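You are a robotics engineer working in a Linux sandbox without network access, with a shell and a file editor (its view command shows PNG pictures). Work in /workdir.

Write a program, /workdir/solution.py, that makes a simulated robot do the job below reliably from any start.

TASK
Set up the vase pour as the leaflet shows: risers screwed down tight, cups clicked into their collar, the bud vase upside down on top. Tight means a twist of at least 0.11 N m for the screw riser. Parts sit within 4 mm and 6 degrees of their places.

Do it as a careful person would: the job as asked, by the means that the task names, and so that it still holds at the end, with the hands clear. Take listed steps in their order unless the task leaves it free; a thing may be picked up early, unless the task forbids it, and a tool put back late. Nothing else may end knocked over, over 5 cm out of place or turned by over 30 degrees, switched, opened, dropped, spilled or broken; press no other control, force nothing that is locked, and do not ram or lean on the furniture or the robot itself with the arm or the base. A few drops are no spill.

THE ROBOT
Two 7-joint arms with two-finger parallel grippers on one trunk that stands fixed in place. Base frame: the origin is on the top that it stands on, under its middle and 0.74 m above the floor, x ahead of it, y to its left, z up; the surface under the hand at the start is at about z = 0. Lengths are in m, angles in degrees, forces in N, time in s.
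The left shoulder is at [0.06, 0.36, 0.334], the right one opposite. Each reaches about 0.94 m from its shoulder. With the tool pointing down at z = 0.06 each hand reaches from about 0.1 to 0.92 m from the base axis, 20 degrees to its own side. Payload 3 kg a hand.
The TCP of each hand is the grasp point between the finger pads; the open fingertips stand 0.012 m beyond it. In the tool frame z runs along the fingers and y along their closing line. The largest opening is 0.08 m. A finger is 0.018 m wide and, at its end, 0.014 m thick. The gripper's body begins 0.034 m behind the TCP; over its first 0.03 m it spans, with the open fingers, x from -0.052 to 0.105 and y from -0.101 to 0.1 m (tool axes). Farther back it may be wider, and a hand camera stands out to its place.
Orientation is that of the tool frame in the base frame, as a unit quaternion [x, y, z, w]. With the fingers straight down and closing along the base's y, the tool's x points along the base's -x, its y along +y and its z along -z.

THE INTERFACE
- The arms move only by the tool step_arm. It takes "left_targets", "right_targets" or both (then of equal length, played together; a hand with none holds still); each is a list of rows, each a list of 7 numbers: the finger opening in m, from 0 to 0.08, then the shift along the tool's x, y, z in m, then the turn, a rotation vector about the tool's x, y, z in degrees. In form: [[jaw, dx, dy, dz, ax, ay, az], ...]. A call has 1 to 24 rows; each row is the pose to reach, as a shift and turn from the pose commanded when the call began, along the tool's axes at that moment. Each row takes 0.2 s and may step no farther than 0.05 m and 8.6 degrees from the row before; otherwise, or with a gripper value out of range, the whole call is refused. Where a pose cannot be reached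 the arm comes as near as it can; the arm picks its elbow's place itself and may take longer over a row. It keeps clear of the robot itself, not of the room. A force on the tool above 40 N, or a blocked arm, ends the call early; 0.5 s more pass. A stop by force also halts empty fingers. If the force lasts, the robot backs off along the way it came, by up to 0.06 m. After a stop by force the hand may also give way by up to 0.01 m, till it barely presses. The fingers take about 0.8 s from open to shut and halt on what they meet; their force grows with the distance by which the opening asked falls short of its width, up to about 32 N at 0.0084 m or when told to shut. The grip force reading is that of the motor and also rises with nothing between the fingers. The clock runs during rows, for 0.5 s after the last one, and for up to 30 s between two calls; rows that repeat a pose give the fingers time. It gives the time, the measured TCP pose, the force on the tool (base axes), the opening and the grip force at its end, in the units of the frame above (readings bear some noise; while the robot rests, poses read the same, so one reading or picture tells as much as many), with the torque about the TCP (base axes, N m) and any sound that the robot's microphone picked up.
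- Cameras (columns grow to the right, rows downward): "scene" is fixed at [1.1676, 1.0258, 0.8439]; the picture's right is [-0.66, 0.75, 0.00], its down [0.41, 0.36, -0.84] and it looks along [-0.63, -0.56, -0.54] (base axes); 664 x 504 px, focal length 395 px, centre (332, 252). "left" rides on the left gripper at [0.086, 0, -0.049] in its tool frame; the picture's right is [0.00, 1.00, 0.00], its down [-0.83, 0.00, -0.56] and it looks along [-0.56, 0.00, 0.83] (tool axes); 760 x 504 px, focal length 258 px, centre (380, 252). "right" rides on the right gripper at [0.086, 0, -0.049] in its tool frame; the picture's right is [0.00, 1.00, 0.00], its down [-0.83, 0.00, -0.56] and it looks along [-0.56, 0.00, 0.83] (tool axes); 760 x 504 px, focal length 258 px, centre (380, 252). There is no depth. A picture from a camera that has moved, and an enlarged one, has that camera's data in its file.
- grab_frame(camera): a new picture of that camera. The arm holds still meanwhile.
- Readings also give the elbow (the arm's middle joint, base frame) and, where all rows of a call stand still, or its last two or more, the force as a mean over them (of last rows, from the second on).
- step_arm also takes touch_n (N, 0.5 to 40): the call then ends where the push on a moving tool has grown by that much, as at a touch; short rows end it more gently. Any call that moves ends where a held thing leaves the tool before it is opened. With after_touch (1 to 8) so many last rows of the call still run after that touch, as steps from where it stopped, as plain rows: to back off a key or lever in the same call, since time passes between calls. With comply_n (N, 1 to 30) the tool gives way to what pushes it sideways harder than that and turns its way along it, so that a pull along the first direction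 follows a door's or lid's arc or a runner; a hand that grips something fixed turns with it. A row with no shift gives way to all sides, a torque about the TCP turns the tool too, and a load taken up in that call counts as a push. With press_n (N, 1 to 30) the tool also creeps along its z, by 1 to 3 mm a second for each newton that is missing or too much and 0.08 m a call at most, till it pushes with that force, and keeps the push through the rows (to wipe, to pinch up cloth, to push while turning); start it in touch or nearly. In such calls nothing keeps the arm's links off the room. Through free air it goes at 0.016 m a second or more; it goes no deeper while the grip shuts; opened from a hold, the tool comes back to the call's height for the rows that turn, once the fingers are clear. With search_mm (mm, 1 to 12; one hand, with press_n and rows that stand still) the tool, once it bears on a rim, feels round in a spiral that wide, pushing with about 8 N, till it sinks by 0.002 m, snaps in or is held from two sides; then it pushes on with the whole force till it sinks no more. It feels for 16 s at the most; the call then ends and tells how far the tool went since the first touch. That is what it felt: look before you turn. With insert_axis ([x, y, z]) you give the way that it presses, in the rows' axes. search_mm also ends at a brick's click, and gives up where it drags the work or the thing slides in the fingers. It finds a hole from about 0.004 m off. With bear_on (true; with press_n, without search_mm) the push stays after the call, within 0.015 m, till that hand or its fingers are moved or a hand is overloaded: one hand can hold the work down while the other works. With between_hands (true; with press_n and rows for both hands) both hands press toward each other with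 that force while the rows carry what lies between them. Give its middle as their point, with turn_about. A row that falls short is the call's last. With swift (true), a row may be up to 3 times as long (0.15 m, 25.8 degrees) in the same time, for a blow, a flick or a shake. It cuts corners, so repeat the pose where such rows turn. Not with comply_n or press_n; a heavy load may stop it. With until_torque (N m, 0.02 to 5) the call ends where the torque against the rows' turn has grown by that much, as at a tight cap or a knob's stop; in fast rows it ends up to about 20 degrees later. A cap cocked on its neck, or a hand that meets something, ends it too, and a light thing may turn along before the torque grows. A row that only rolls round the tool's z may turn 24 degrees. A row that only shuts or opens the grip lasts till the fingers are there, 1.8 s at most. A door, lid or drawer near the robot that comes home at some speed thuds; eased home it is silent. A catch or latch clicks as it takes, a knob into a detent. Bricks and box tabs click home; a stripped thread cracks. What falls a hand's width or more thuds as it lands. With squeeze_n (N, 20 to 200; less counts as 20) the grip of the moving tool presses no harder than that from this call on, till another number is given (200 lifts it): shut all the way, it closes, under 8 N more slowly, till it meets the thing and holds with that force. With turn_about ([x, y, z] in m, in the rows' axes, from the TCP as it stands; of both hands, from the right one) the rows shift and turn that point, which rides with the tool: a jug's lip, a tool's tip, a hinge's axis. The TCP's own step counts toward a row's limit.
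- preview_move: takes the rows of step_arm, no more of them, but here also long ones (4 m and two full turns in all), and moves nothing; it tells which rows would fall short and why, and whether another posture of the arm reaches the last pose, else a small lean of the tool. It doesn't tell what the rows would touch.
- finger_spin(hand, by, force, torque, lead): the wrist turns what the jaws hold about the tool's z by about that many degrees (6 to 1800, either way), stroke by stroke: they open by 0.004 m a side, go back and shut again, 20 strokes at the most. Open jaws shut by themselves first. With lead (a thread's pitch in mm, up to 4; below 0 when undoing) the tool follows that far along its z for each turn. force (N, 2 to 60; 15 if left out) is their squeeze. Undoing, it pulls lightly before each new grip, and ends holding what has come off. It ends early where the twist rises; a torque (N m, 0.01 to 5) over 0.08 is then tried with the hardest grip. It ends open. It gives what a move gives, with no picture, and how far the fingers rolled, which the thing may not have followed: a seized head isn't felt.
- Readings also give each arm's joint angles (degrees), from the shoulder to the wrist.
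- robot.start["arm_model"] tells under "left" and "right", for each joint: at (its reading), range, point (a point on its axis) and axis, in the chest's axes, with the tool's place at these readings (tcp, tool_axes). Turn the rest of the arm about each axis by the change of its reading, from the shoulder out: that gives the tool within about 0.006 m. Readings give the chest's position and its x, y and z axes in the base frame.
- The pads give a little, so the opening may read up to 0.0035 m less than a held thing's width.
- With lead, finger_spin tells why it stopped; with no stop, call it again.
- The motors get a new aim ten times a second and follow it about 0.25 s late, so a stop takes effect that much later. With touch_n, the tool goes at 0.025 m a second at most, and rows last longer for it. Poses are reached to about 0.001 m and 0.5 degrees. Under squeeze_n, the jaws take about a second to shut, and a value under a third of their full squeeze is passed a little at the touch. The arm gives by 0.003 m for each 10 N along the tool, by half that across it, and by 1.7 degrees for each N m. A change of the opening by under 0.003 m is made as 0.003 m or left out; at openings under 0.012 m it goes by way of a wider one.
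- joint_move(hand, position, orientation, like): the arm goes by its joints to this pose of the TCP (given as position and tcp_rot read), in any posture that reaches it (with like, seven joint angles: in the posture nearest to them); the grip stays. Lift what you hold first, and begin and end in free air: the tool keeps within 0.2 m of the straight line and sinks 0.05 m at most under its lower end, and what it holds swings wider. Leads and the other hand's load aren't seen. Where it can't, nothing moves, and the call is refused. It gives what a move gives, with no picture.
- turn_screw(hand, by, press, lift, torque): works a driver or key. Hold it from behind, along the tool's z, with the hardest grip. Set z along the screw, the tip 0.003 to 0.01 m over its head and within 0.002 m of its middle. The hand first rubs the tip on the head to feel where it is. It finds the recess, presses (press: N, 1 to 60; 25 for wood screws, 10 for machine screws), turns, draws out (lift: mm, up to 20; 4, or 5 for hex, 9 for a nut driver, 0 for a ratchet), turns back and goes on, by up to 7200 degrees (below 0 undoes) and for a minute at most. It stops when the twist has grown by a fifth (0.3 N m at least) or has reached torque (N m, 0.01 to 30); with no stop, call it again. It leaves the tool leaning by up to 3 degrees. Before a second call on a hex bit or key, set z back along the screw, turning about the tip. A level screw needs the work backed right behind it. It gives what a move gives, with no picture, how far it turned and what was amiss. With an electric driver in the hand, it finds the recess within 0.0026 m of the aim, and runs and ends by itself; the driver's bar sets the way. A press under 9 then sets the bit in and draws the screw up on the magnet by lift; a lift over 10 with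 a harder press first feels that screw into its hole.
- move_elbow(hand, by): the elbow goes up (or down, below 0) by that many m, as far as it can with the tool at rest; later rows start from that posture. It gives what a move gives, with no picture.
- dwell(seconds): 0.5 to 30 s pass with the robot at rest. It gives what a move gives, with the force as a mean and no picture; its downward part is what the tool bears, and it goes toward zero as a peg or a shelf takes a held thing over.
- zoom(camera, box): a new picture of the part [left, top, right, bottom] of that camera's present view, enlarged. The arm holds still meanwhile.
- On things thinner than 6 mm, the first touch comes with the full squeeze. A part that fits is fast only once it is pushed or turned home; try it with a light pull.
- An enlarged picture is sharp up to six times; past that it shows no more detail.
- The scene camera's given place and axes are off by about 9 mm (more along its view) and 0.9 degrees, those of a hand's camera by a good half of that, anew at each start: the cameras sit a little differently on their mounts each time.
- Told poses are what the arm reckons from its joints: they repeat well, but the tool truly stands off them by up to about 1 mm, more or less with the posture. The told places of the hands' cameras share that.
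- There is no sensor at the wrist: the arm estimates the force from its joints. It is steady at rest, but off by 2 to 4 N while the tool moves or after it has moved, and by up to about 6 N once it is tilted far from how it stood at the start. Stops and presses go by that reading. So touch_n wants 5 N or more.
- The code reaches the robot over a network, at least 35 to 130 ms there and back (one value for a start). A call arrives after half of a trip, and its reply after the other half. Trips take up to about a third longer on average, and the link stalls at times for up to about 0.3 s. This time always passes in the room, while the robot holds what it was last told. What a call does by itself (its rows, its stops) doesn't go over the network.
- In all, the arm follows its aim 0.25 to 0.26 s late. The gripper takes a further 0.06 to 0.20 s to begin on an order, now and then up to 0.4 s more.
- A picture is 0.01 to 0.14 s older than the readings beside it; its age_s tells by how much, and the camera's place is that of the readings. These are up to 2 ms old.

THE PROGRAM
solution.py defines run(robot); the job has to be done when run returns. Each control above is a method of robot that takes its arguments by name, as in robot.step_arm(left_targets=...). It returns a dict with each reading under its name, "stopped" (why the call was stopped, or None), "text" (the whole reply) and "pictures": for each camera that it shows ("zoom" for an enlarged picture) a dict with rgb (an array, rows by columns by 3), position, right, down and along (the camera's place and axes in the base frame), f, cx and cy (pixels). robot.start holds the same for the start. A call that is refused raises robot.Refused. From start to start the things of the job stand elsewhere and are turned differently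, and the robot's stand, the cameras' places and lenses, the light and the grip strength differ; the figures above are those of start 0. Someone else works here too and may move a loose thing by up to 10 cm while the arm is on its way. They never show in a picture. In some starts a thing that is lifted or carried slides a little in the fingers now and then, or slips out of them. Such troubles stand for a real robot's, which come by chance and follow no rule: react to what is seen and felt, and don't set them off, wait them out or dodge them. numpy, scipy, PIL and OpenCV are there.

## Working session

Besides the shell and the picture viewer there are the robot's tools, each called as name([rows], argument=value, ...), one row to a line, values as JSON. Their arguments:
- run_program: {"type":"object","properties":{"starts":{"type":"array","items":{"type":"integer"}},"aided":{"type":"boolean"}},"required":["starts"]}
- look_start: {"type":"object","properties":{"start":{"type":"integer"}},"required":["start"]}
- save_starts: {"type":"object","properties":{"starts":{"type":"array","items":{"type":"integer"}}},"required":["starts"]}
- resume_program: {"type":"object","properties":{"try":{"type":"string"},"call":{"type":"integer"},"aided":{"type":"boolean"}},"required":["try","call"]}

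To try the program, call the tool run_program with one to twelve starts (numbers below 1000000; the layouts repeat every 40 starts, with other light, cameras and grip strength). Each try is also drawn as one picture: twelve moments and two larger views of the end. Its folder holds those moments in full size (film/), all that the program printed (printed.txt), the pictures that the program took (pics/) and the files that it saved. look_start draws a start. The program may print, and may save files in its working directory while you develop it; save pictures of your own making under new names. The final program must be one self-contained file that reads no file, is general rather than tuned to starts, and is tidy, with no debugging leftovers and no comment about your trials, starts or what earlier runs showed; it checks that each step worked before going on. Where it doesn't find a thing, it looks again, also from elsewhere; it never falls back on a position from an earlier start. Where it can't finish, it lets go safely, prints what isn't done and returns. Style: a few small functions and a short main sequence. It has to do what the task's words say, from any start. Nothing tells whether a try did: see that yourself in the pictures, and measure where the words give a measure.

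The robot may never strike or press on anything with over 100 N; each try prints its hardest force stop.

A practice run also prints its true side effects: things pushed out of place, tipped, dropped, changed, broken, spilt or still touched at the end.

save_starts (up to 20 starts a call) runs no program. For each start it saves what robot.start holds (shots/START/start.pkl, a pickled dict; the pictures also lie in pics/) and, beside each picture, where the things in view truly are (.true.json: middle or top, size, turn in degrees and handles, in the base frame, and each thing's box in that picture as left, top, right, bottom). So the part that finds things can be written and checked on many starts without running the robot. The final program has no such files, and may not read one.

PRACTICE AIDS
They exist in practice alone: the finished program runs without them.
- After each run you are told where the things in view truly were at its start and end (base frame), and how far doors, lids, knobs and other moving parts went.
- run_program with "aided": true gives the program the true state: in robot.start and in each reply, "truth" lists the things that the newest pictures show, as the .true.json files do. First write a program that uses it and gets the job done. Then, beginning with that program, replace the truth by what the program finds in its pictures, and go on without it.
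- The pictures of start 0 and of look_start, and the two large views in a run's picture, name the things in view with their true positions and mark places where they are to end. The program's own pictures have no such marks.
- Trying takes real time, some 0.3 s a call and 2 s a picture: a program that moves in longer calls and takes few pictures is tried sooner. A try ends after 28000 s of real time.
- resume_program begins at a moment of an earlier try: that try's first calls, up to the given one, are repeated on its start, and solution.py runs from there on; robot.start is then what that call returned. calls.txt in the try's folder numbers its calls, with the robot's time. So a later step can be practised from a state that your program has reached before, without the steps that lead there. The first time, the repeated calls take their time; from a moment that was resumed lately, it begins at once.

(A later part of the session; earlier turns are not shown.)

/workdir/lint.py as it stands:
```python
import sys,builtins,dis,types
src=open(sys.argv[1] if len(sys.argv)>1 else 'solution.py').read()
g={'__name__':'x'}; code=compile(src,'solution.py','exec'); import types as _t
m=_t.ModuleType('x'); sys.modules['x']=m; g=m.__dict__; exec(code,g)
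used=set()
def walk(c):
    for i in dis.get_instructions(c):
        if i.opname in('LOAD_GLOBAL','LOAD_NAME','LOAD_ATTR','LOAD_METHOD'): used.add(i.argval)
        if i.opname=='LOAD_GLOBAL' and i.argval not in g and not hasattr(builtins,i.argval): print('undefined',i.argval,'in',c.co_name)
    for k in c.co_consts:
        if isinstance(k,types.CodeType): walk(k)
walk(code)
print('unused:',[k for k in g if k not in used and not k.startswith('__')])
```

```bash
cd /workdir; ls; wc -l src/*.py solution.py; cat build.py; cat ed.py
```

```text
build.py
cache
cal9.pkl
dev.py
e1.py
e2.py
e3.py
ed.py
few.py
fixes.pkl
found0.pkl
found1.pkl
found10.pkl
found11.pkl
found2.pkl
found3.pkl
found4.pkl
found5.pkl
found6.pkl
found7.pkl
found8.pkl
found9.pkl
hv.py
lg.sh
lib0.py
lint.py
m.png
m2.png
mall.sh
mo.txt
mock.py
mont.py
o.txt
o1.txt
o2.txt
pads.pkl
pics
pv.py
r1.pkl
r2.pkl
r3.pkl
recon.py
runs
scenes.py
shots
solution.py
src
start0
t.py
t10.py
t11.py
t12.py
t13.py
t14.py
t15.py
t16.py
t17.py
t18.py
t19.py
t2.py
t20.py
t21.py
t22.py
t23.py
t24.py
t25.py
t26.py
t27.py
t28.py
t29.py
t3.py
t30.py
t31.py
t32.py
t33.py
t34.py
t35.py
t36.py
t37.py
t38.py
t39.py
t4.py
t40.py
t41.py
t42.py
t43.py
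t44.py
t45.py
t46.py
t47.py
t48.py
t49.py
t5.py
t50.py
t51.py
t52.py
t53.py
t6.py
t7.py
t8.py
t9.py
tv.py
xc2.py
xc3.py
xcarry.py
xhand.py
   120 src/a_geom.py
    73 src/b_kin.py
    99 src/c_shape.py
   163 src/d_cam.py
   215 src/e_see.py
   139 src/f_world.py
   210 src/g_arm.py
   163 src/h_survey.py
   260 src/i_handle.py
   127 src/j_canvas.py
   227 src/k_job.py
    48 src/x_base.py
    16 src/x_cal.py
   103 src/x_dev.py
    23 src/x_e1.py
    15 src/x_e2.py
  1796 solution.py
  3797 total
# usage: build.py final | build.py [last [statefile]] [extra=..]
import sys,glob,base64,subprocess
src=''.join(open(f).read() for f in sorted(glob.glob('/workdir/src/[a-w]_*.py')))
a=[x for x in sys.argv[1:] if '=' not in x]; o=dict(x.split('=') for x in sys.argv[1:] if '=' in x)
if a[:1]!=['final']:
    last=int(a[0]) if a else 99
    state=base64.b64encode(open(a[1],'rb').read()).decode() if len(a)>1 else ''
    src+=open('/workdir/src/x_dev.py').read()+f"LAST, STATE = {last}, {state!r}\n"
    if 'extra' in o: src+=open(o['extra']).read()
open('/workdir/solution.py','w').write(src)
subprocess.run('cd /tmp; python3 /workdir/lint.py /workdir/solution.py',shell=True)
def sub(fn,*pairs):
    import glob
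    f=glob.glob(f'/workdir/src/{fn}_*.py')[0]; s=open(f).read()
    for a,b in zip(pairs[::2],pairs[1::2]):
        assert s.count(a)==1,(fn,s.count(a),a[:60])
        s=s.replace(a,b)
    open(f,'w').write(s)
def cut(fn,start,end,new):
    import glob
    f=glob.glob(f'/workdir/src/{fn}_*.py')[0]; s=open(f).read()
    assert s.count(start)==1,(fn,s.count(start),start)
    a=s.index(start); b=s.index(end,a+1) if end else len(s)
    open(f,'w').write(s[:a]+new+s[b:])
```

```bash
cd /workdir; cat src/a_geom.py src/b_kin.py src/c_shape.py src/f_world.py
```

```text
"""Builds the pouring rig of the leaflet: risers, canvas, level, wide cup, collar, slim cup, vase."""
from contextlib import suppress
from dataclasses import dataclass, replace
from functools import cached_property
from itertools import product

import cv2
import numpy as np
from scipy.optimize import least_squares
from scipy.spatial.transform import Rotation

X, Y, Z = np.eye(3)
OPEN = 0.08
ANY_MOTION = np.eye(6)
FLAT_MOTION, LEVEL_MOTION = ANY_MOTION[[0, 1, 5]], ANY_MOTION[[0, 1, 2, 5]]


class Trouble(Exception):
    """A step did not work out."""


class Refusal(Trouble):
    """The robot would not take a call."""


class Blocked(Trouble):
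    """Something is in the room that a hand needs; that room is given by the points in it."""

    def __init__(self, text, room):
        super().__init__(text)
        self.room = np.reshape(room, (-1, 3))


# ---------------------------------------------------------------- geometry

def unit(v):
    v = np.asarray(v, float)
    return v / (np.linalg.norm(v, axis=-1, keepdims=True) + 1e-12)


def turn(axis, degrees):
    return Rotation.from_rotvec(unit(axis) * np.radians(degrees)).as_matrix()


def heading(degrees):
    return turn(Z, degrees) @ X


def bearing(v):
    return np.degrees(np.arctan2(v[1], v[0]))


def angle(a, b):
    return np.degrees(np.arccos(np.clip(unit(a) @ unit(b), -1, 1)))


def flat_gap(a, b):
    return np.linalg.norm((a - b)[:2])


def wrap(degrees, period=360):
    return (degrees + period / 2) % period - period / 2


def axes(z, x=None):
    """A rotation whose z axis is z and whose x axis is as near to x as can be."""
    z = unit(z)
    x = np.eye(3)[np.argmin(np.abs(z))] if x is None else x
    x = unit(x - z * (x @ z))
    return np.column_stack([x, np.cross(z, x), z])


def pose(p=(0, 0, 0), rot=np.eye(3)):
    T = np.eye(4)
    T[:3, :3], T[:3, 3] = rot, p
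    return T


FLIP = pose(rot=turn(X, 180))


def shifted(T, by):
    return pose(T[:3, 3] + by, T[:3, :3])


def apply(T, points):
    return np.asarray(points) @ T[:3, :3].T + T[:3, 3]


def inverse(T):
    return pose(-T[:3, :3].T @ T[:3, 3], T[:3, :3].T)


def nudge(v):
    """The small motion given by three shifts and a rotation vector."""
    return pose(v[:3], Rotation.from_rotvec(v[3:6]).as_matrix())


def downward(yaw, pitch=0):
    """Fingers down; at yaw 0 the camera looks ahead, and pitch swings it back."""
    return turn(Z, yaw) @ turn(Y, pitch) @ np.diag([-1.0, 1.0, -1.0])


def raised(T, level):
    return shifted(T, Z * max(level - T[2, 3], 0))


def line(A, B, step, degrees):
    """Evenly spaced poses from A (left out) to B."""
    shift = B[:3, 3] - A[:3, 3]
    spin = Rotation.from_matrix(A[:3, :3].T @ B[:3, :3]).as_rotvec()
    n = max(1, int(np.ceil(max(np.linalg.norm(shift) / step, np.degrees(np.linalg.norm(spin)) / degrees))))
    return [pose(A[:3, 3] + shift * t, A[:3, :3] @ Rotation.from_rotvec(spin * t).as_matrix())
            for t in np.arange(1, n + 1) / n]


def arch(A, B, level, step, degrees):
    """Poses from A (left out) up to level, across and down to B."""
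    stops = [A, raised(A, level), raised(B, level), B]
    return np.array([T for a, b in zip(stops, stops[1:]) if np.any(a != b) for T in line(a, b, step, degrees)] or [B])
# ---------------------------------------------------------------- arm kinematics

class Chain:
    """One arm's kinematics, for a batch of postures at a time."""

    def __init__(self, start, side):
        model = start["arm_model"][side]
        chest = pose(start["chest position"], np.transpose(start["chest axes"]))
        self.zero, self.limits = np.radians(model["at"]), np.radians(model["range"])
        self.points, self.axes = apply(chest, model["point"]), unit(model["axis"]) @ chest[:3, :3].T
        tool = Rotation.from_matrix(np.transpose(model["tool_axes"])).as_matrix()
        self.tool = chest @ pose(model["tcp"], tool)
        self.cross = np.array([np.cross(np.eye(3), a) for a in self.axes])

    def forward(self, q):
        """Tool poses, and a point and the direction of every joint's axis."""
        rot, shift = np.broadcast_to(np.eye(3), (len(q), 3, 3)), np.zeros((len(q), 3))
        points, directions = [], []
        for point, axis, K, a in zip(self.points, self.axes, self.cross, (q - self.zero).T[:, :, None, None]):
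            points.append(rot @ point + shift)
            directions.append(rot @ axis)
            rot = rot @ (np.eye(3) + np.sin(a) * K + (1 - np.cos(a)) * (K @ K))
            shift = points[-1] - rot @ point
        T = np.tile(np.eye(4), (len(q), 1, 1))
        T[:, :3, :3], T[:, :3, 3] = rot, shift
        return T @ self.tool, np.stack(points, 1), np.stack(directions, 1)

    def solve(self, q, goal, rounds, free=np.ones(7)):
        """Least joint motion toward goal, as the arm itself does it. Gives postures and which arrived."""
        for _ in range(rounds):
            T, points, directions = self.forward(q)
            spin = Rotation.from_matrix(goal[..., :3, :3] @ T[:, :3, :3].transpose(0, 2, 1)).as_rotvec()
            error = np.hstack([goal[..., :3, 3] - T[:, :3, 3], spin])
            if np.abs(error).max() < 2e-4:
                break
            J = np.concatenate([np.cross(directions, T[:, None, :3, 3] - points), directions], 2) * free[:, None]
            step = (J @ np.linalg.solve(J.transpose(0, 2, 1) @ J + 1e-4 * np.eye(6), error[..., None]))[..., 0]
            q = q + step / np.maximum(1, np.abs(step).max(1, keepdims=True) / 0.4)
        return q, np.abs(error).max(1) < 1e-3

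    def room(self, q):
        """Degrees left to the nearest joint limit or to a stretched elbow."""
        margin = np.minimum(q - self.limits[:, 0], self.limits[:, 1] - q).min(-1)
        return np.minimum(np.degrees(margin), np.degrees(q[..., 3]) - 35)

    def strain(self, q):
        """A cost for a swung-out elbow, a twisted forearm and joints near their limits."""
        return (q[..., 2] / 1.2) ** 2 + (q[..., 4] / 2) ** 2 + np.maximum(1 - self.room(q) / 25, 0)

    def postures(self, goal):
        """Elbow-up postures that reach goal, the most comfortable first."""
        swivel = np.radians([0, 20, -20, 40, -40, 65, -65])
        q = np.tile(np.radians([0, 15, 0, 110, 0, 60, 0]), (len(swivel), 1))
        wrist = goal[:3, 3] - 0.23 * goal[:3, 2] - self.points[0]
        q[:, 0], q[:, 2] = np.arctan2(wrist[1], wrist[0]) * self.axes[0, 2] - swivel, swivel
        have = self.forward(q[:1])[0][0]
        twist = Rotation.from_matrix(have[:3, :3].T @ goal[:3, :3]).as_quat()
        q[:, 6] += 2 * np.arctan2(twist[2], twist[3]) * np.sign(self.axes[6] @ self.tool[:3, 2])
        q, arrived = self.solve(q, goal, 25, np.array([1.0, 1, 0, 1, 1, 1, 1]))
        middle = self.limits.mean(1)
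        q = middle + wrap(q - middle, 2 * np.pi)
        return [q[i] for i in np.argsort(self.strain(q)) if arrived[i] and self.room(q[i]) > 8]

    def follow(self, q, poses):
        """The postures that the arm passes through along poses, or None if it cannot follow them."""
        path, least = [], min(5, self.room(q) - 1)
        for T in poses:
            ahead, arrived = self.solve(q[None], T, 6)
            if not arrived[0] or self.room(ahead[0]) < least or np.abs(ahead[0] - q).max() > 0.5:
                return None
            q = ahead[0]
            path.append(q)


# ---------------------------------------------------------------- shapes

CORNERS = np.array([[x, y, z] for x in (-1, 1) for y in (-1, 1) for z in (-1, 1)], float)


def lathed(*profile):
    """The sections of a round thing, from (height, radius) pairs in mm."""
    return np.array([[z, 0, 0, r, 0] for z, r in profile]) / 1000


def slab(length, width, height, radius=0, top=None, lean=0):
    """The sections of a boxy thing, in mm; top is its length and width up there, lean the top's shift along y."""
    return np.array([[z, x / 2 - radius, y / 2 - radius, radius, shift]
                     for z, (x, y), shift in ((0, (length, width), 0), (height, top or (length, width), lean))]) / 1000


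class Kind:
    """A shape as a stack of tapering pieces along z, with its origin at half height."""

    def __init__(self, name, paint, sections):
        self.name, self.paint, self.height, self.round = name, paint, sections[-1, 0], not sections[0, 1]
        sections = sections - [self.height / 2, 0, 0, 0, 0]
        self.pieces = [(low, high) for low, high in zip(sections, sections[1:]) if high[0] > low[0]]
        around = np.array([heading(a) for a in np.arange(11.25, 360, 22.5)])
        square = np.clip(around * 1.7, -1, 1)
        self.skin = np.vstack([square * [x, y, 0] + r * around + [0, shift, z] for low, high in self.pieces
                               for z, x, y, r, shift in np.linspace(low, high, 2 + int((high[0] - low[0]) / 0.02))])
        self.reach = np.linalg.norm(self.skin, axis=1).max()
        self.half = np.abs(sections[:, [1, 2, 0]]).max(0) + sections[:, 3].max() * (X + Y)

    def distance(self, p):
        """Signed distance of points, given in the thing's own frame, from its surface."""
        best = np.inf
        for low, high in self.pieces:
            share = np.clip((p[..., 2] - low[0]) / (high[0] - low[0]), 0, 1)
            x, y, r, shift = (low[k] + share * (high[k] - low[k]) if high[k] != low[k] else low[k] for k in (1, 2, 3, 4))
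            side = corner_distance(np.abs(p[..., 0]) - x, np.abs(p[..., 1] - shift) - y) - r
            best = np.minimum(best, corner_distance(side, np.maximum(low[0] - p[..., 2], p[..., 2] - high[0])))
        return best


def corner_distance(a, b):
    return np.sqrt(np.maximum(a, 0) ** 2 + np.maximum(b, 0) ** 2) + np.minimum(np.maximum(a, b), 0)


@dataclass(eq=False)
class Thing:
    kind: Kind
    T: np.ndarray

    @property
    def middle(self):
        return self.T[:3, 3]

    @property
    def axis(self):
        return self.T[:3, 2]

    @property
    def skin(self):
        return apply(self.T, self.kind.skin)

    def distance(self, points):
        return self.kind.distance(apply(inverse(self.T), points))


def cuboid(middle, size, frame=np.eye(4)):
    """A plain obstacle, given in m."""
    return Thing(Kind("obstacle", None, slab(*np.multiply(size, 1000))), frame @ pose(middle))


def post(foot, radius, height, frame=np.eye(4)):
    kind = Kind("obstacle", None, lathed((0, radius * 1000), (height * 1000, radius * 1000)))
    return Thing(kind, frame @ pose(foot + Z * height / 2))


# Each part is described the way up in which it is built in.
RISER = Kind("riser", "red", lathed((0, 17.9), (35, 17.9), (35, 5.8), (45, 4.5)))
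SLIM = Kind("slim cup", "red", lathed((0, 15.7), (4, 14.7), (115, 18.4)))
WIDE = Kind("wide cup", "red", lathed((0, 35), (2, 35), (2, 33.2), (66, 21.8), (75, 21.6)))
COLLAR = Kind("collar", "green", lathed((0, 27.5), (14, 27.5), (14, 20.3), (25, 20.3)))
VASE = Kind("vase", "blue", lathed((0, 28.8), (34, 24.2), (104, 25.2)))
LEVEL = Kind("level", "level", slab(97, 15.6, 27))
CANVAS = Kind("canvas", "white", slab(150, 100, 17, top=(202, 151.5)))  # Only its top face shows white.
PAN = Kind("pan", "grey", slab(234, 179, 20, 17, top=(273, 218)))
BOARD = Kind("board", "board", slab(290, 220, 9))
LEAFLET = Kind("leaflet", "grey", slab(423, 193, 265, top=(423, 10), lean=-52))
STUDS = np.array([[x, y, 0] for x in (-0.0635, 0.0635) for y in (-0.038, 0.038)])
STUD_TIP, FINGERTIP = 0.028, 0.012


def finger_boxes(jaw):
    """Middles and half sizes of the boxes that hold the fingers, in the tool frame."""
    links = [(0.007, 0.003, 0.007, 0.009), (0.012, -0.012, 0.007, 0.007), (0.017, -0.022, 0.008, 0.006),
             (0.019, -0.034, 0.009, 0.008)]
    return [(np.array([0, side * (jaw / 2 + y), z]), np.array([0.0095, dy, dz]))
            for side in (-1, 1) for y, z, dy, dz in links]


# ---------------------------------------------------------------- room to move

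def rod(a, b, radius):
    """A row of balls, each as x, y, z and radius."""
    return np.linspace([*a, radius], [*b, radius], 2 + int(np.linalg.norm(np.subtract(a, b)) / radius))


def beads(points, radius):
    return np.column_stack([points, np.full(len(points), radius)])


PALM = np.vstack([rod((x, -y, z), (x, y, z), radius) for x, y, z, radius in (
    (0, 0.078, -0.068, 0.036), (0.011, 0.092, -0.046, 0.014), (-0.011, 0.092, -0.046, 0.014),
    (-0.044, 0.01, -0.05, 0.013), (-0.04, 0.01, -0.072, 0.019), (0.08, 0.008, -0.071, 0.029),
    (0.045, 0.005, -0.09, 0.026), (0.012, 0.068, -0.137, 0.032), (-0.012, 0.068, -0.137, 0.032),
    (0, 0, -0.135, 0.05), (0, 0, -0.175, 0.052), (0, 0, -0.235, 0.062))])
# The forearm from the wrist on: along its own axis, and along the wrist's axis, to which side it bulges.
FOREARM = np.array([[-back, aside] for back, bulge in ((0, 0.075), (0.06, 0.07), (0.12, 0.06), (0.18, 0.05), (0.24, 0.02))
                    for aside in (0, bulge)] + [[-0.3, 0]])
ARM_RADIUS = 0.085


def hand_balls(jaw, held=None):
    """Balls in the tool frame that cover the hand and what it holds."""
    spots = np.array(list(product((-1, 0, 1), (-1, 1), (-1, 1))))
    fingers = np.vstack([middle + spots * half for middle, half in finger_boxes(jaw)])
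    return np.vstack([PALM, beads(fingers, 0.001), beads(held.skin if held else np.zeros((0, 3)), 0)])


def carried(balls, poses):
    """Balls of a moving frame at each of its poses."""
    points = balls[:, :3] @ poses[:, :3, :3].transpose(0, 2, 1) + poses[:, None, :3, 3]
    return np.concatenate([points, np.broadcast_to(balls[:, 3:], (*points.shape[:2], 1))], 2)


def arm_balls(chain, postures, hand):
    """Balls that cover hand, wrist and forearm in each posture."""
    poses, joints, directions = chain.forward(postures)
    mirrored = np.sign(chain.axes[4] @ (chain.points[5] - chain.points[3]))
    centres = np.concatenate([joints[:, 5:6] + mirrored * FOREARM @ directions[:, 4:6], joints[:, 3:4]], 1)
    return np.concatenate([carried(hand, poses), np.insert(centres, 3, ARM_RADIUS, 2)], 1)


def gap_between(a, b):
    """For two sets of balls, or two equally long series of them, how far they stay apart."""
    apart = np.linalg.norm(a[..., :, None, :3] - b[..., None, :, :3], axis=-1)
    return (apart - a[..., :, None, 3] - b[..., None, :, 3]).min((-1, -2))


PAN_PIECES = [cuboid((0, 0, -0.007), (0.25, 0.2, 0.006)),
              *(cuboid((side * 0.126, 0, 0), (0.022, 0.218, 0.02)) for side in (-1, 1)),
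              *(cuboid((0, side * 0.0985, 0), (0.273, 0.022, 0.02)) for side in (-1, 1)),
              *(post(stud - Z * 0.01, 0.006, STUD_TIP) for stud in STUDS)]


class Scene:
    """What is known of the desk: furniture that stays, the pan, the parts built on it and the loose ones."""

    def __init__(self):
        self.fixed, self.boards, self.built, self.loose = [], [], [], []
        self.pan, self.desk, self.cleared, self.setbacks = None, None, np.zeros(3), 0

    def part(self, kind):
        """The pan, or what was last built in of a kind, if anything."""
        return {thing.kind: thing for thing in [self.pan, *self.built]}.get(kind)

    def count(self, kind):
        return sum(thing.kind is kind for thing in self.built)

    def whims(self, count):
        """Chance costs that make the same plan less likely after each setback."""
        return np.random.uniform(0, 0.4 * min(self.setbacks, 3), count)

    def obstacles(self):
        pan = [Thing(piece.kind, self.pan.T @ piece.T) for piece in PAN_PIECES] if self.pan else []
        return [*self.fixed, *self.boards, *pan, *self.built, *self.loose]

    def give(self, thing):
        """How far the hand may brush a thing aside; after several setbacks, light ones that lie about yield a little."""
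        lies_about = thing.kind in (RISER, SLIM, COLLAR, LEVEL) and thing.middle[2] < 0.035 and thing in self.loose
        return lies_about * 0.003 * np.clip(self.setbacks - 2, 0, 3)

    def gaps(self, balls, without=()):
        """For each set of balls, how far it stays from the desk and from each obstacle (told up to 0.05 m)."""
        points, radii = balls[..., :3], balls[..., 3]
        gaps = [(points[..., 2] - radii).min(-1)]
        for thing in self.obstacles():
            if thing not in without:
                local = apply(inverse(thing.T), points)
                near = (np.abs(local) - thing.kind.half).max(-1) < radii + 0.05
                gap = np.full(radii.shape, 0.05)
                gap[near] = thing.kind.distance(local[near]) - radii[near] + self.give(thing)
                gaps.append(gap.min(-1))
        return np.minimum(np.stack(gaps, -1), 0.05)

    def risk(self, balls, without=()):
        """For each set of balls, a cost that grows as things come close and is infinite where they touch."""
        gaps = self.gaps(balls, without)
        return np.where(gaps.min(-1) > 0, np.exp(-np.abs(gaps) / 0.005).sum(-1), np.inf)

    def drop(self, thing):
        """How far a thing is above the desk, a board, the pan's floor or the canvas; below 0 if sunk in."""
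        skin, floor = thing.skin, 0
        for other in self.obstacles():
            if other.kind in (BOARD, CANVAS, PAN_PIECES[0].kind) and other.middle[2] < thing.middle[2] - 0.005:
                over = (np.abs(apply(inverse(other.T), skin)) < other.kind.half)[:, :2].all(1)
                floor = np.maximum(floor, over * (other.middle[2] + other.kind.half[2]))
        return (skin[:, 2] - floor).min()

    def doubt(self, thing):
        """A cost for a pose in which a thing floats or is sunk."""
        on_stud = self.pan and min(flat_gap(thing.middle, stud) for stud in apply(self.pan.T, STUDS)) < 0.006
        return 0.25 * (thing.axis[2] < 0.9) if on_stud else np.clip(40 * (abs(self.drop(thing)) - 0.003), 0, 0.25)

    def move_pan(self, T):
        for thing in self.built:
            thing.T = T @ inverse(self.pan.T) @ thing.T
        self.pan.T = T

    def free_spots(self, thing, radius, liking, count=6):
        """Level places with room around them where a thing of that radius can be put down, the best liked first."""
        spots = floor_grid((0.3, 0.76), (-0.52, 0.53), 0, 0.015).reshape(-1, 3)
        spots = spots[[cv2.pointPolygonTest(self.desk, tuple(spot[:2]), True) > 0.05 + radius for spot in spots]]
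        for board in self.boards:
            inside = (np.abs(apply(inverse(board.T), spots)) - board.kind.half)[:, :2].max(1)
            spots[inside < 0, 2] = board.kind.height
            spots = spots[np.abs(inside) > radius + 0.005]
        others = [other for other in self.obstacles() if other is not thing and other not in self.boards]
        room = np.min([np.minimum(other.distance(spots + Z * 0.015) - 0.05 * (other.kind is CANVAS),
                                  other.distance(spots + Z * 0.25) - 0.09) for other in others], 0) - radius
        cramped = np.maximum(0.44 - np.hypot(spots[:, 0] - 0.06, np.abs(spots[:, 1]) - 0.36), 0)
        score = np.where(room > 0.012, np.minimum(room, 0.09), -1) + liking(spots) - 0.6 * cramped
        best = []
        while len(best) < count and score.max() > -1:
            best.append(spots[score.argmax()])
            score[np.linalg.norm(spots - best[-1], axis=1) < 0.07] = -1
        return best
```

```bash
cd /workdir; cat src/g_arm.py src/h_survey.py
```

```text
# ---------------------------------------------------------------- the arms

DETOURS = [np.radians([turn_in, -lift, 0, bend, 0, wrist, 0]) for lift, bend, wrist, turn_in in sorted(
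    product((0, 12, 25, 45), (0, 20, -20), (0, 35), (0, 15, -15)), key=np.linalg.norm)]
BACK_OFF, LIFT = 0.06, 0.03
LEVELS = (0, 0.075, 0.09, 0.11, 0.135, 0.16, 0.195, 0.23, 0.28, 0.33, 0.38)


class Arm:
    """One arm with its hand and camera; held is the thing in the fingers, posed in the tool frame, and grasp a view of it."""

    def __init__(self, robot, side, scene):
        self.robot, self.side, self.scene, self.chain = robot, side, scene, Chain(robot.start, side)
        self.mirror = np.array([1, 1 if side == "right" else -1, 1])
        self.fix, self.gain, self.jaw = np.eye(4), np.ones(3), OPEN
        self.held = self.grasp = self.other = None
        self.read(robot.start)

    def read(self, reply):
        side = self.side
        self.T = pose(reply[f"{side}_position"], Rotation.from_quat(reply[f"{side}_tcp_rot"]).as_matrix())
        self.q, self.width = np.radians(reply[f"{side}_joint angles"]), reply[f"{side}_width"]
        if self.held and self.width < 0.5 * self.held.kind.half[1]:
            name, self.held = self.held.kind.name, None
            raise Trouble(f"the {name} is no longer in the fingers")

    def call(self, control, **arguments):
        try:
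            reply = getattr(self.robot, control)(**arguments)
        except self.robot.Refused as refusal:
            raise Refusal(f"{control} was refused: {refusal}") from None
        self.read(reply)
        return reply

    def rows(self, poses, start=None):
        moves = [inverse(self.T if start is None else start) @ T for T in poses]
        rows = [[self.jaw, *T[:3, 3], *Rotation.from_matrix(T[:3, :3]).as_rotvec(degrees=True)] for T in moves]
        return {f"{self.side}_targets": np.array(rows).tolist()}

    def set_jaw(self, jaw, **options):
        if jaw != self.jaw or options:
            self.jaw = jaw
            self.call("step_arm", **self.rows([self.T] * 2), **options)

    def slide(self, goal, step=0.025, start=None, **options):
        """Moves the tool toward goal in a straight line, gently if it holds something; tells whether nothing stopped it."""
        start = self.T if start is None else start
        poses = line(start, goal, min(step, 0.012), 5) if self.held else line(start, goal, step, 7)
        return not any(self.call("step_arm", **self.rows(poses[k:k + 24]), **options)["stopped"]
                       for k in range(0, len(poses), 24))

    def move(self, goal, **options):
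        """A slide that has to arrive."""
        if np.abs(goal - self.T).max() > 0.0005:
            if not self.slide(goal, **options) or np.linalg.norm((goal - self.T)[:3, 3]) > 0.005:
                raise Trouble(f"the {self.side} hand was held up")

    def sink(self, goal):
        """Feels its way toward goal till the tool is held up; tells whether that happened."""
        while True:
            before = self.T
            if self.slide(goal, step=0.002, touch_n=5):
                return False
            if np.linalg.norm((self.T - before)[:3, 3]) < 0.0015:
                return True

    def is_clear(self, postures, balls, margin=0.0, without=()):
        return self.scene.gaps(arm_balls(self.chain, postures, balls), without).min() > margin

    def keeps_off(self, postures, balls, margin):
        """Whether the arm keeps a gap of margin, less only near the ends, when it passes through postures."""
        balls = arm_balls(self.chain, postures, balls)
        other = arm_balls(self.other.chain, self.other.q[None], PALM[::3])
        gaps, tips = np.column_stack([self.scene.gaps(balls), gap_between(balls, other)]), balls[:, len(PALM), :3]
        need = [gaps[end] - 0.2 * np.abs(gaps[end]) - 0.0005 + 0.15 * np.linalg.norm(tips - tips[end], axis=1)[:, None]
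                for end in (0, -1)]
        return np.all(gaps >= np.minimum(np.minimum(*need), margin))

    def way(self, posture, T, shift):
        """The postures on a straight way from T, or None."""
        return self.chain.follow(posture, [T, *line(T, shifted(T, shift), 0.015, 7)])

    def can_leave(self, posture, T, exits, balls, margin=0.0, without=()):
        ways = (self.way(posture, T, shift) for shift in exits)
        return all(way is not None and self.is_clear(way, balls, margin, without) for way in ways)

    def posture(self, T, balls, exits=(Z * 0.01,), margin=0.0, without=()):
        """A posture that reaches T and can leave it by each of the shifts in exits, or None."""
        return next((q for q in self.chain.postures(T) if self.can_leave(q, T, exits, balls, margin, without)), None)

    def swing(self, posture):
        """Goes to a posture by the joints, in pieces that bow little, so as to keep to the way that was checked."""
        between, size = (self.q + posture) / 2, np.abs(posture - self.q)
        middle, end = self.chain.forward(np.array([between, posture]))[0]
        bow = (middle - (self.T + end) / 2)[:3, 3]
        if size[:6].max() < 1.2 and np.linalg.norm(bow) < 0.1 and middle[2, 3] > min(self.T[2, 3], end[2, 3]) - 0.025:
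            try:
                if self.call("joint_move", hand=self.side, position=end[:3, 3].tolist(), like=np.degrees(posture).tolist(),
                             orientation=Rotation.from_matrix(end[:3, :3]).as_quat().tolist())["stopped"]:
                    raise Trouble(f"the {self.side} arm was held up")
                return
            except Refusal:
                if size.max() < 0.2:
                    raise
        self.swing(between)
        self.swing(posture)

    def glide(self, goal, exits=()):
        """Goes to goal by the lowest straight way after which the exits stay open; tells whether there is one."""
        balls = hand_balls(self.width, self.held)
        for level in LEVELS:
            postures = self.chain.follow(self.q, [self.T, *arch(self.T, goal, level, 0.02, 6)])
            if postures is not None and self.chain.room(postures[-1]) > 10 and self.keeps_off(postures, balls, 0.016):
                if self.can_leave(postures[-1], goal, exits, balls[:0]):
                    stops = self.T, raised(self.T, level), raised(goal, level), goal
                    for start, stop in zip(stops, stops[1:]):
                        self.move(stop, start=start)  # From the planned start, so that a half turn goes the checked way round.
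                    return True
        return False

    def travel(self, goal, posture):
        """Swings to goal, rising and sinking at the ends and bending its way as far as the things between ask for."""
        balls, ends = hand_balls(self.width, self.held), []
        for level in LEVELS[:1] + LEVELS[3::2]:
            rise, sink = (Z * max(level - T[2, 3], 0) for T in (self.T, goal))
            up, down = self.way(self.q, self.T, rise), self.way(posture, goal, sink)
            if up is not None and down is not None and self.keeps_off(up, balls, 0) and self.is_clear(down, balls):
                ends.append((rise, sink, up[-1], down[-1]))
        for detour, (rise, sink, first, last) in product(DETOURS, ends):
            stops = [first, (first + last) / 2 + detour, last] if detour.any() else [first, last]
            postures = np.vstack([np.linspace(a, b, 4 + int(np.abs(a - b).max() / 0.07)) for a, b in zip(stops, stops[1:])])
            room = self.chain.room(postures)
            if room.min() > min(7, room[0], room[-1]) - 1 and self.keeps_off(postures, balls, 0.03):
                self.move(shifted(self.T, rise))
                for stop in stops[1:]:
                    self.swing(stop)
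                return self.move(goal) if sink.any() else None
        if not self.glide(goal):
            raise Trouble(f"no free way for the {self.side} arm")

    def approach(self, T, posture, shift):
        """Goes to where a straight move back along shift ends at T; what is held is carried low and evenly."""
        if not (self.held and self.glide(shifted(T, shift), (-shift, -shift - BACK_OFF * T[:3, 2]))):
            if (way := self.way(posture, T, shift)) is None:
                raise Trouble(f"the {self.side} hand cannot come in straight")
            self.travel(shifted(T, shift), way[-1])

    def retreat(self, shifts):
        """Moves by the first of the shifts that leaves room, or else by the one that leaves the most."""
        balls, options = hand_balls(self.width, self.held), []
        for shift in shifts:
            way = self.way(self.q, self.T, shift)
            if way is not None:
                options.append((min(self.scene.gaps(arm_balls(self.chain, way[1:], balls)).min(), 0), shift))
        if options:
            self.move(shifted(self.T, max(options, key=lambda option: option[0])[1]), step=0.015)

    def park(self):
        """Makes room for the other arm."""
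        if self.T[1, 3] * self.mirror[1] > -0.39 or self.T[2, 3] < 0.3:
            for x, y in product((0.42, 0.52), (-0.46, -0.4)):
                rest = pose(self.mirror * (x, y, 0.34), downward(0))
                if (posture := self.posture(rest, PALM)) is not None:
                    return self.travel(rest, posture)

    def look(self):
        picture = self.robot.grab_frame(camera=self.side)["pictures"][self.side]
        return View.of(picture, self.width, self.fix, self.gain)

    def look_from(self, tools):
        """A view from each of the tool poses that can be reached."""
        self.set_jaw(OPEN)
        views = []
        for T in tools:
            posture = self.posture(T, hand_balls(OPEN), margin=0.03)
            if posture is not None:
                self.travel(T, posture)
                views.append(self.look())
        return views

    def inspect(self, thing):
        """Two close views of a thing, from either side."""
        heights = max(0.2, 1.8 * thing.kind.reach) + np.array([0, 0.06, 0.13])
        outward = bearing(thing.middle - self.chain.points[0]) + (0, 20, -20)[self.scene.setbacks % 3]
        for height, aside, yaw, back in product(heights, (0, 0.5, -0.5), outward + np.array([0, 40, -40]), (0.1, 0.5, -0.2)):
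            eyes = [thing.middle + height * (Z + turn(Z, yaw) @ (-back, aside + side, 0)) for side in (-0.55, 0.55)]
            tools = [eye_pose(eye, yaw, 22 - 50 * back) for eye in eyes]
            if all(self.posture(T, hand_balls(OPEN), margin=0.03) is not None for T in tools):
                return self.look_from(tools)
        raise Trouble(f"no place to see the {thing.kind.name} from")


def arm_for(arms, point):
    """The arm on the side of point, with the other one parked."""
    arm = arms[int(point[1] > 0.1)]
    arm.other.park()
    return arm


def move_together(arms, paths, **options):
    """Plays a path for each arm, each beginning at the arm's present aim; tells whether nothing stopped them."""
    for k in range(1, len(paths[0]), 24):
        rows = [arm.rows(path[k:k + 24], path[k - 1]) for arm, path in zip(arms, paths)]
        reply = arms[0].call("step_arm", **rows[0], **rows[1], **options)
        arms[1].read(reply)
        if reply["stopped"]:
            return False
    return True


# ---------------------------------------------------------------- looking over the desk

# Eye, yaw and pitch of the right hand's views; the left hand takes their mirror images.
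CROSSING_VIEWS = [((0.56, 0.01, 0.3), 200, 30), ((0.51, 0.09, 0.29), 110, 52), ((0.44, -0.17, 0.3), 60, 0),
                  ((0.52, 0, 0.3), -40, 30), ((0.48, -0.05, 0.36), 0, 25)]
SURVEY_VIEWS = [((0.42, -0.2, 0.4), 0, 22), ((0.62, -0.14, 0.37), 20, 28), ((0.62, -0.44, 0.37), 0, 28),
                ((0.42, -0.44, 0.39), 0, 22)]
STANDPOINTS = [(0, 0, 0), (-0.06, 0.07, 0.05), (0.07, 0.03, -0.03)]
PARTS = {CANVAS: 1, WIDE: 1, VASE: 1, SLIM: 1, RISER: 4, COLLAR: 1, LEVEL: 1}
TEAL_STAIN = np.array([-0.063, 0.013, -0.004])


def tour(arms, side, stations, shift=(0, 0, 0)):
    arm = arms[side]
    arm.other.park()
    return arm.look_from([eye_pose(arm.mirror * np.add(eye, shift), arm.mirror[1] * yaw, pitch)
                          for eye, yaw, pitch in stations])


def first_look(arms, shift):
    """Calibrates both hand cameras; gives each one's survey views, and the crossing views of both."""
    sides, crossing = [], []
    for side, arm in enumerate(arms):
        close, wide = tour(arms, side, CROSSING_VIEWS, shift), tour(arms, side, SURVEY_VIEWS, shift)
        arm.fix, arm.gain = calibrate(close + wide)
        sides.append([replace(view, fix=arm.fix, gain=arm.gain) for view in wide])
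        crossing += [replace(view, fix=arm.fix, gain=arm.gain) for view in close]
    return sides, crossing


def find_pan(views):
    """The pan, with its x axis pointing away from the teal stain, as in the leaflet."""
    for pan in search(PAN, 1, views):
        stain = TEAL_STAIN + floor_grid((-0.012, 0.012), (-0.012, 0.012), 0, 0.002)
        return Thing(PAN, max((pan.T, pan.T @ pose(rot=turn(Z, 180))),
                              key=lambda T: occupied(views, "teal", apply(T, stain)).sum()))
    raise Trouble("the pan is not in sight")


def blobs(mask, grid, least):
    """The flat coordinates of the cells of each connected patch that has least cells or more."""
    count, labels = cv2.connectedComponents(cv2.morphologyEx(mask.astype(np.uint8), cv2.MORPH_OPEN, np.ones((2, 2))))
    return [np.float32(grid[labels == k, :2]) for k in range(1, count) if np.sum(labels == k) >= least]


def map_room(scene, views, crossing):
    """Notes the pan, the desk's outline, the boards and all that must not be touched."""
    pan = find_pan(views)
    known = search(CANVAS, 1, views, [pan], 0.036, ANY_MOTION)
    leaflet = search(LEAFLET, 1, views + crossing, [pan, *known], least=0.35)
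    boards = search(BOARD, 2, views, least=0.2)
    grid = floor_grid((0.1, 0.95), (-0.85, 0.7), 0.002, 0.01)
    wood = blobs(occupied(views, "wood", grid) > 0.4, grid, 200)
    if not (known and leaflet and wood and len(boards) == 2):
        raise Trouble("the canvas, the leaflet or a parts board is not in sight")
    desk = cv2.convexHull(np.vstack(wood))
    (_, wall), (front, left) = desk[:, 0].min(0), desk[:, 0].max(0)
    strange = np.min([thing.distance(grid + Z * 0.02) for thing in [pan, *known, *leaflet]], 0) > 0.045
    strange &= (grid[..., 0] < front - 0.02) & (grid[..., 1] > wall + 0.02) & (grid[..., 1] < left - 0.2)
    cloth = occupied(views, "grey", grid + Z * 0.02) - occupied(views, "blue", grid + Z * 0.02) > 0.6
    heaps = blobs(cloth & strange, grid, 60)
    scene.fixed = [*leaflet, cuboid((0.5, wall - 0.035, 0.5), (1.4, 0.1, 1)),
                   cuboid((0, 0, -0.02), (0.15, 0.1, 0.049), known[0].T),
                   *(post(np.array([0.05, y, 0]), 0.11, 0.14) for y in (-0.36, 0.36)),
                   *(cuboid((0, 0, 0.085), (*size, 0.17), pose((*middle, 0), turn(Z, yaw)))
                     for middle, size, yaw in map(cv2.minAreaRect, heaps))]
    scene.pan, scene.boards, scene.desk = pan, boards, desk


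def find_parts(scene, sides):
    """Searches the desk, the pan and the canvas for the parts that are missing."""
    for kind, count in PARTS.items():
        near, far = sides[::-1] if kind in (CANVAS, WIDE, VASE) else sides
        furniture = [thing for thing in scene.fixed if kind is not CANVAS or thing.kind is LEAFLET]
        for views, ground in product((near, far), (0.036, 0.047, 0.012) if kind is CANVAS else (0.006, 0.064)):
            known = scene.built + scene.loose
            missing = count - sum(thing.kind is kind for thing in known)
            if missing > 0:
                found = search(kind, missing, views, known + furniture, ground, ANY_MOTION, doubt=scene.doubt)
                scene.loose += [thing for thing in found if cv2.pointPolygonTest(scene.desk, tuple(thing.middle[:2]), True) > -0.03]


def recognise(scene, sides):
    """The loose things that still show where they were noted; a built part that has left its place is loose again."""
    found = []
    for thing in scene.loose + scene.built[len(STUDS):]:
        views = sides[int(thing.middle[1] > 0.05)]
        seen, backing = refit(thing, views)
        if thing in scene.built:
            if sum(vacated(thing, view) for view in views) < 2 and (backing < 0.5 or flat_gap(seen.middle, thing.middle) < 0.008):
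                continue
            scene.built.remove(thing)
        if backing > 0.5:
            found.append(seen)
    return found


def survey(arms, scene):
    """Finds the pan and all loose parts, looking again from elsewhere while one is missing."""
    for shift in np.roll(STANDPOINTS, -(scene.setbacks // 2), 0):
        try:
            if scene.pan:
                sides = [tour(arms, side, SURVEY_VIEWS, shift) for side in (0, 1)]
                follow_pan(scene, sides[0] + sides[1])
            else:
                sides, crossing = first_look(arms, shift)
                map_room(scene, sides[0] + sides[1], crossing)
        except Trouble as trouble:
            print("Looking again:", trouble)
            continue
        scene.loose = recognise(scene, sides)
        find_parts(scene, sides)
        if len(scene.built + scene.loose) == sum(PARTS.values()):
            return
    if not scene.pan:
        raise Trouble("the desk could not be made out")


def follow_pan(scene, views):
    """Notes where the pan is now; what is built on it has gone along."""
    pan, backing = best_fit(PAN, [scene.pan.T], views, outline(views, PAN.paint), FLAT_MOTION)
    if backing < 0.5:
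        pan = find_pan(views)
        if pan.T[:3, 0] @ scene.pan.T[:3, 0] < 0:
            pan.T = pan.T @ pose(rot=turn(Z, 180))
    scene.move_pan(pan.T)


def look_closely(arm, thing):
    """Close views of a thing; the things around it must be where they were."""
    views = arm.inspect(thing)
    for other in arm.scene.loose + arm.scene.built[len(STUDS):]:
        hider = thing if thing.middle[2] > other.middle[2] else None
        if np.linalg.norm(other.middle - thing.middle) < 0.2 and all(vacated(other, view, hider) for view in views):
            raise Trouble(f"the {other.kind.name} has moved")
    return views


def measure(arm, thing, doubt=None):
    """Looks closely at a thing and notes its pose, and in the same views those of the canvas and pan under it."""
    scene, views = arm.scene, look_closely(arm, thing)
    if thing is scene.pan:
        return follow_pan(scene, views)
    seen, backing = refit(thing, views, doubt)
    twins = [other for other in scene.built if other.kind is thing.kind and other is not thing]
    if backing < 0.4 or any(twin.distance(seen.middle) < 0 for twin in twins):
        scene.loose = [other for other in scene.loose if other is not thing]
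        raise Trouble(f"the {thing.kind.name} is not where it was")
    thing.T = seen.T @ FLIP if thing.kind is LEVEL and lacks_vial(seen, views) else seen.T
    canvas = scene.part(CANVAS)
    if canvas and canvas is not thing and flat_gap(thing.middle, canvas.middle) < 0.1:
        for base in (canvas, scene.pan):
            base.T = fit(base, outline(views, base.kind.paint), FLAT_MOTION, (3, 2, 1.5, 1, 1)).T


def locate(arm, thing):
    """Measures a thing that lies about, which may be either way round and must touch the ground."""
    measure(arm, thing, arm.scene.doubt)
    drop = arm.scene.drop(thing)
    thing.T = shifted(thing.T, -Z * drop * (abs(drop) < 0.004))
    return thing
```

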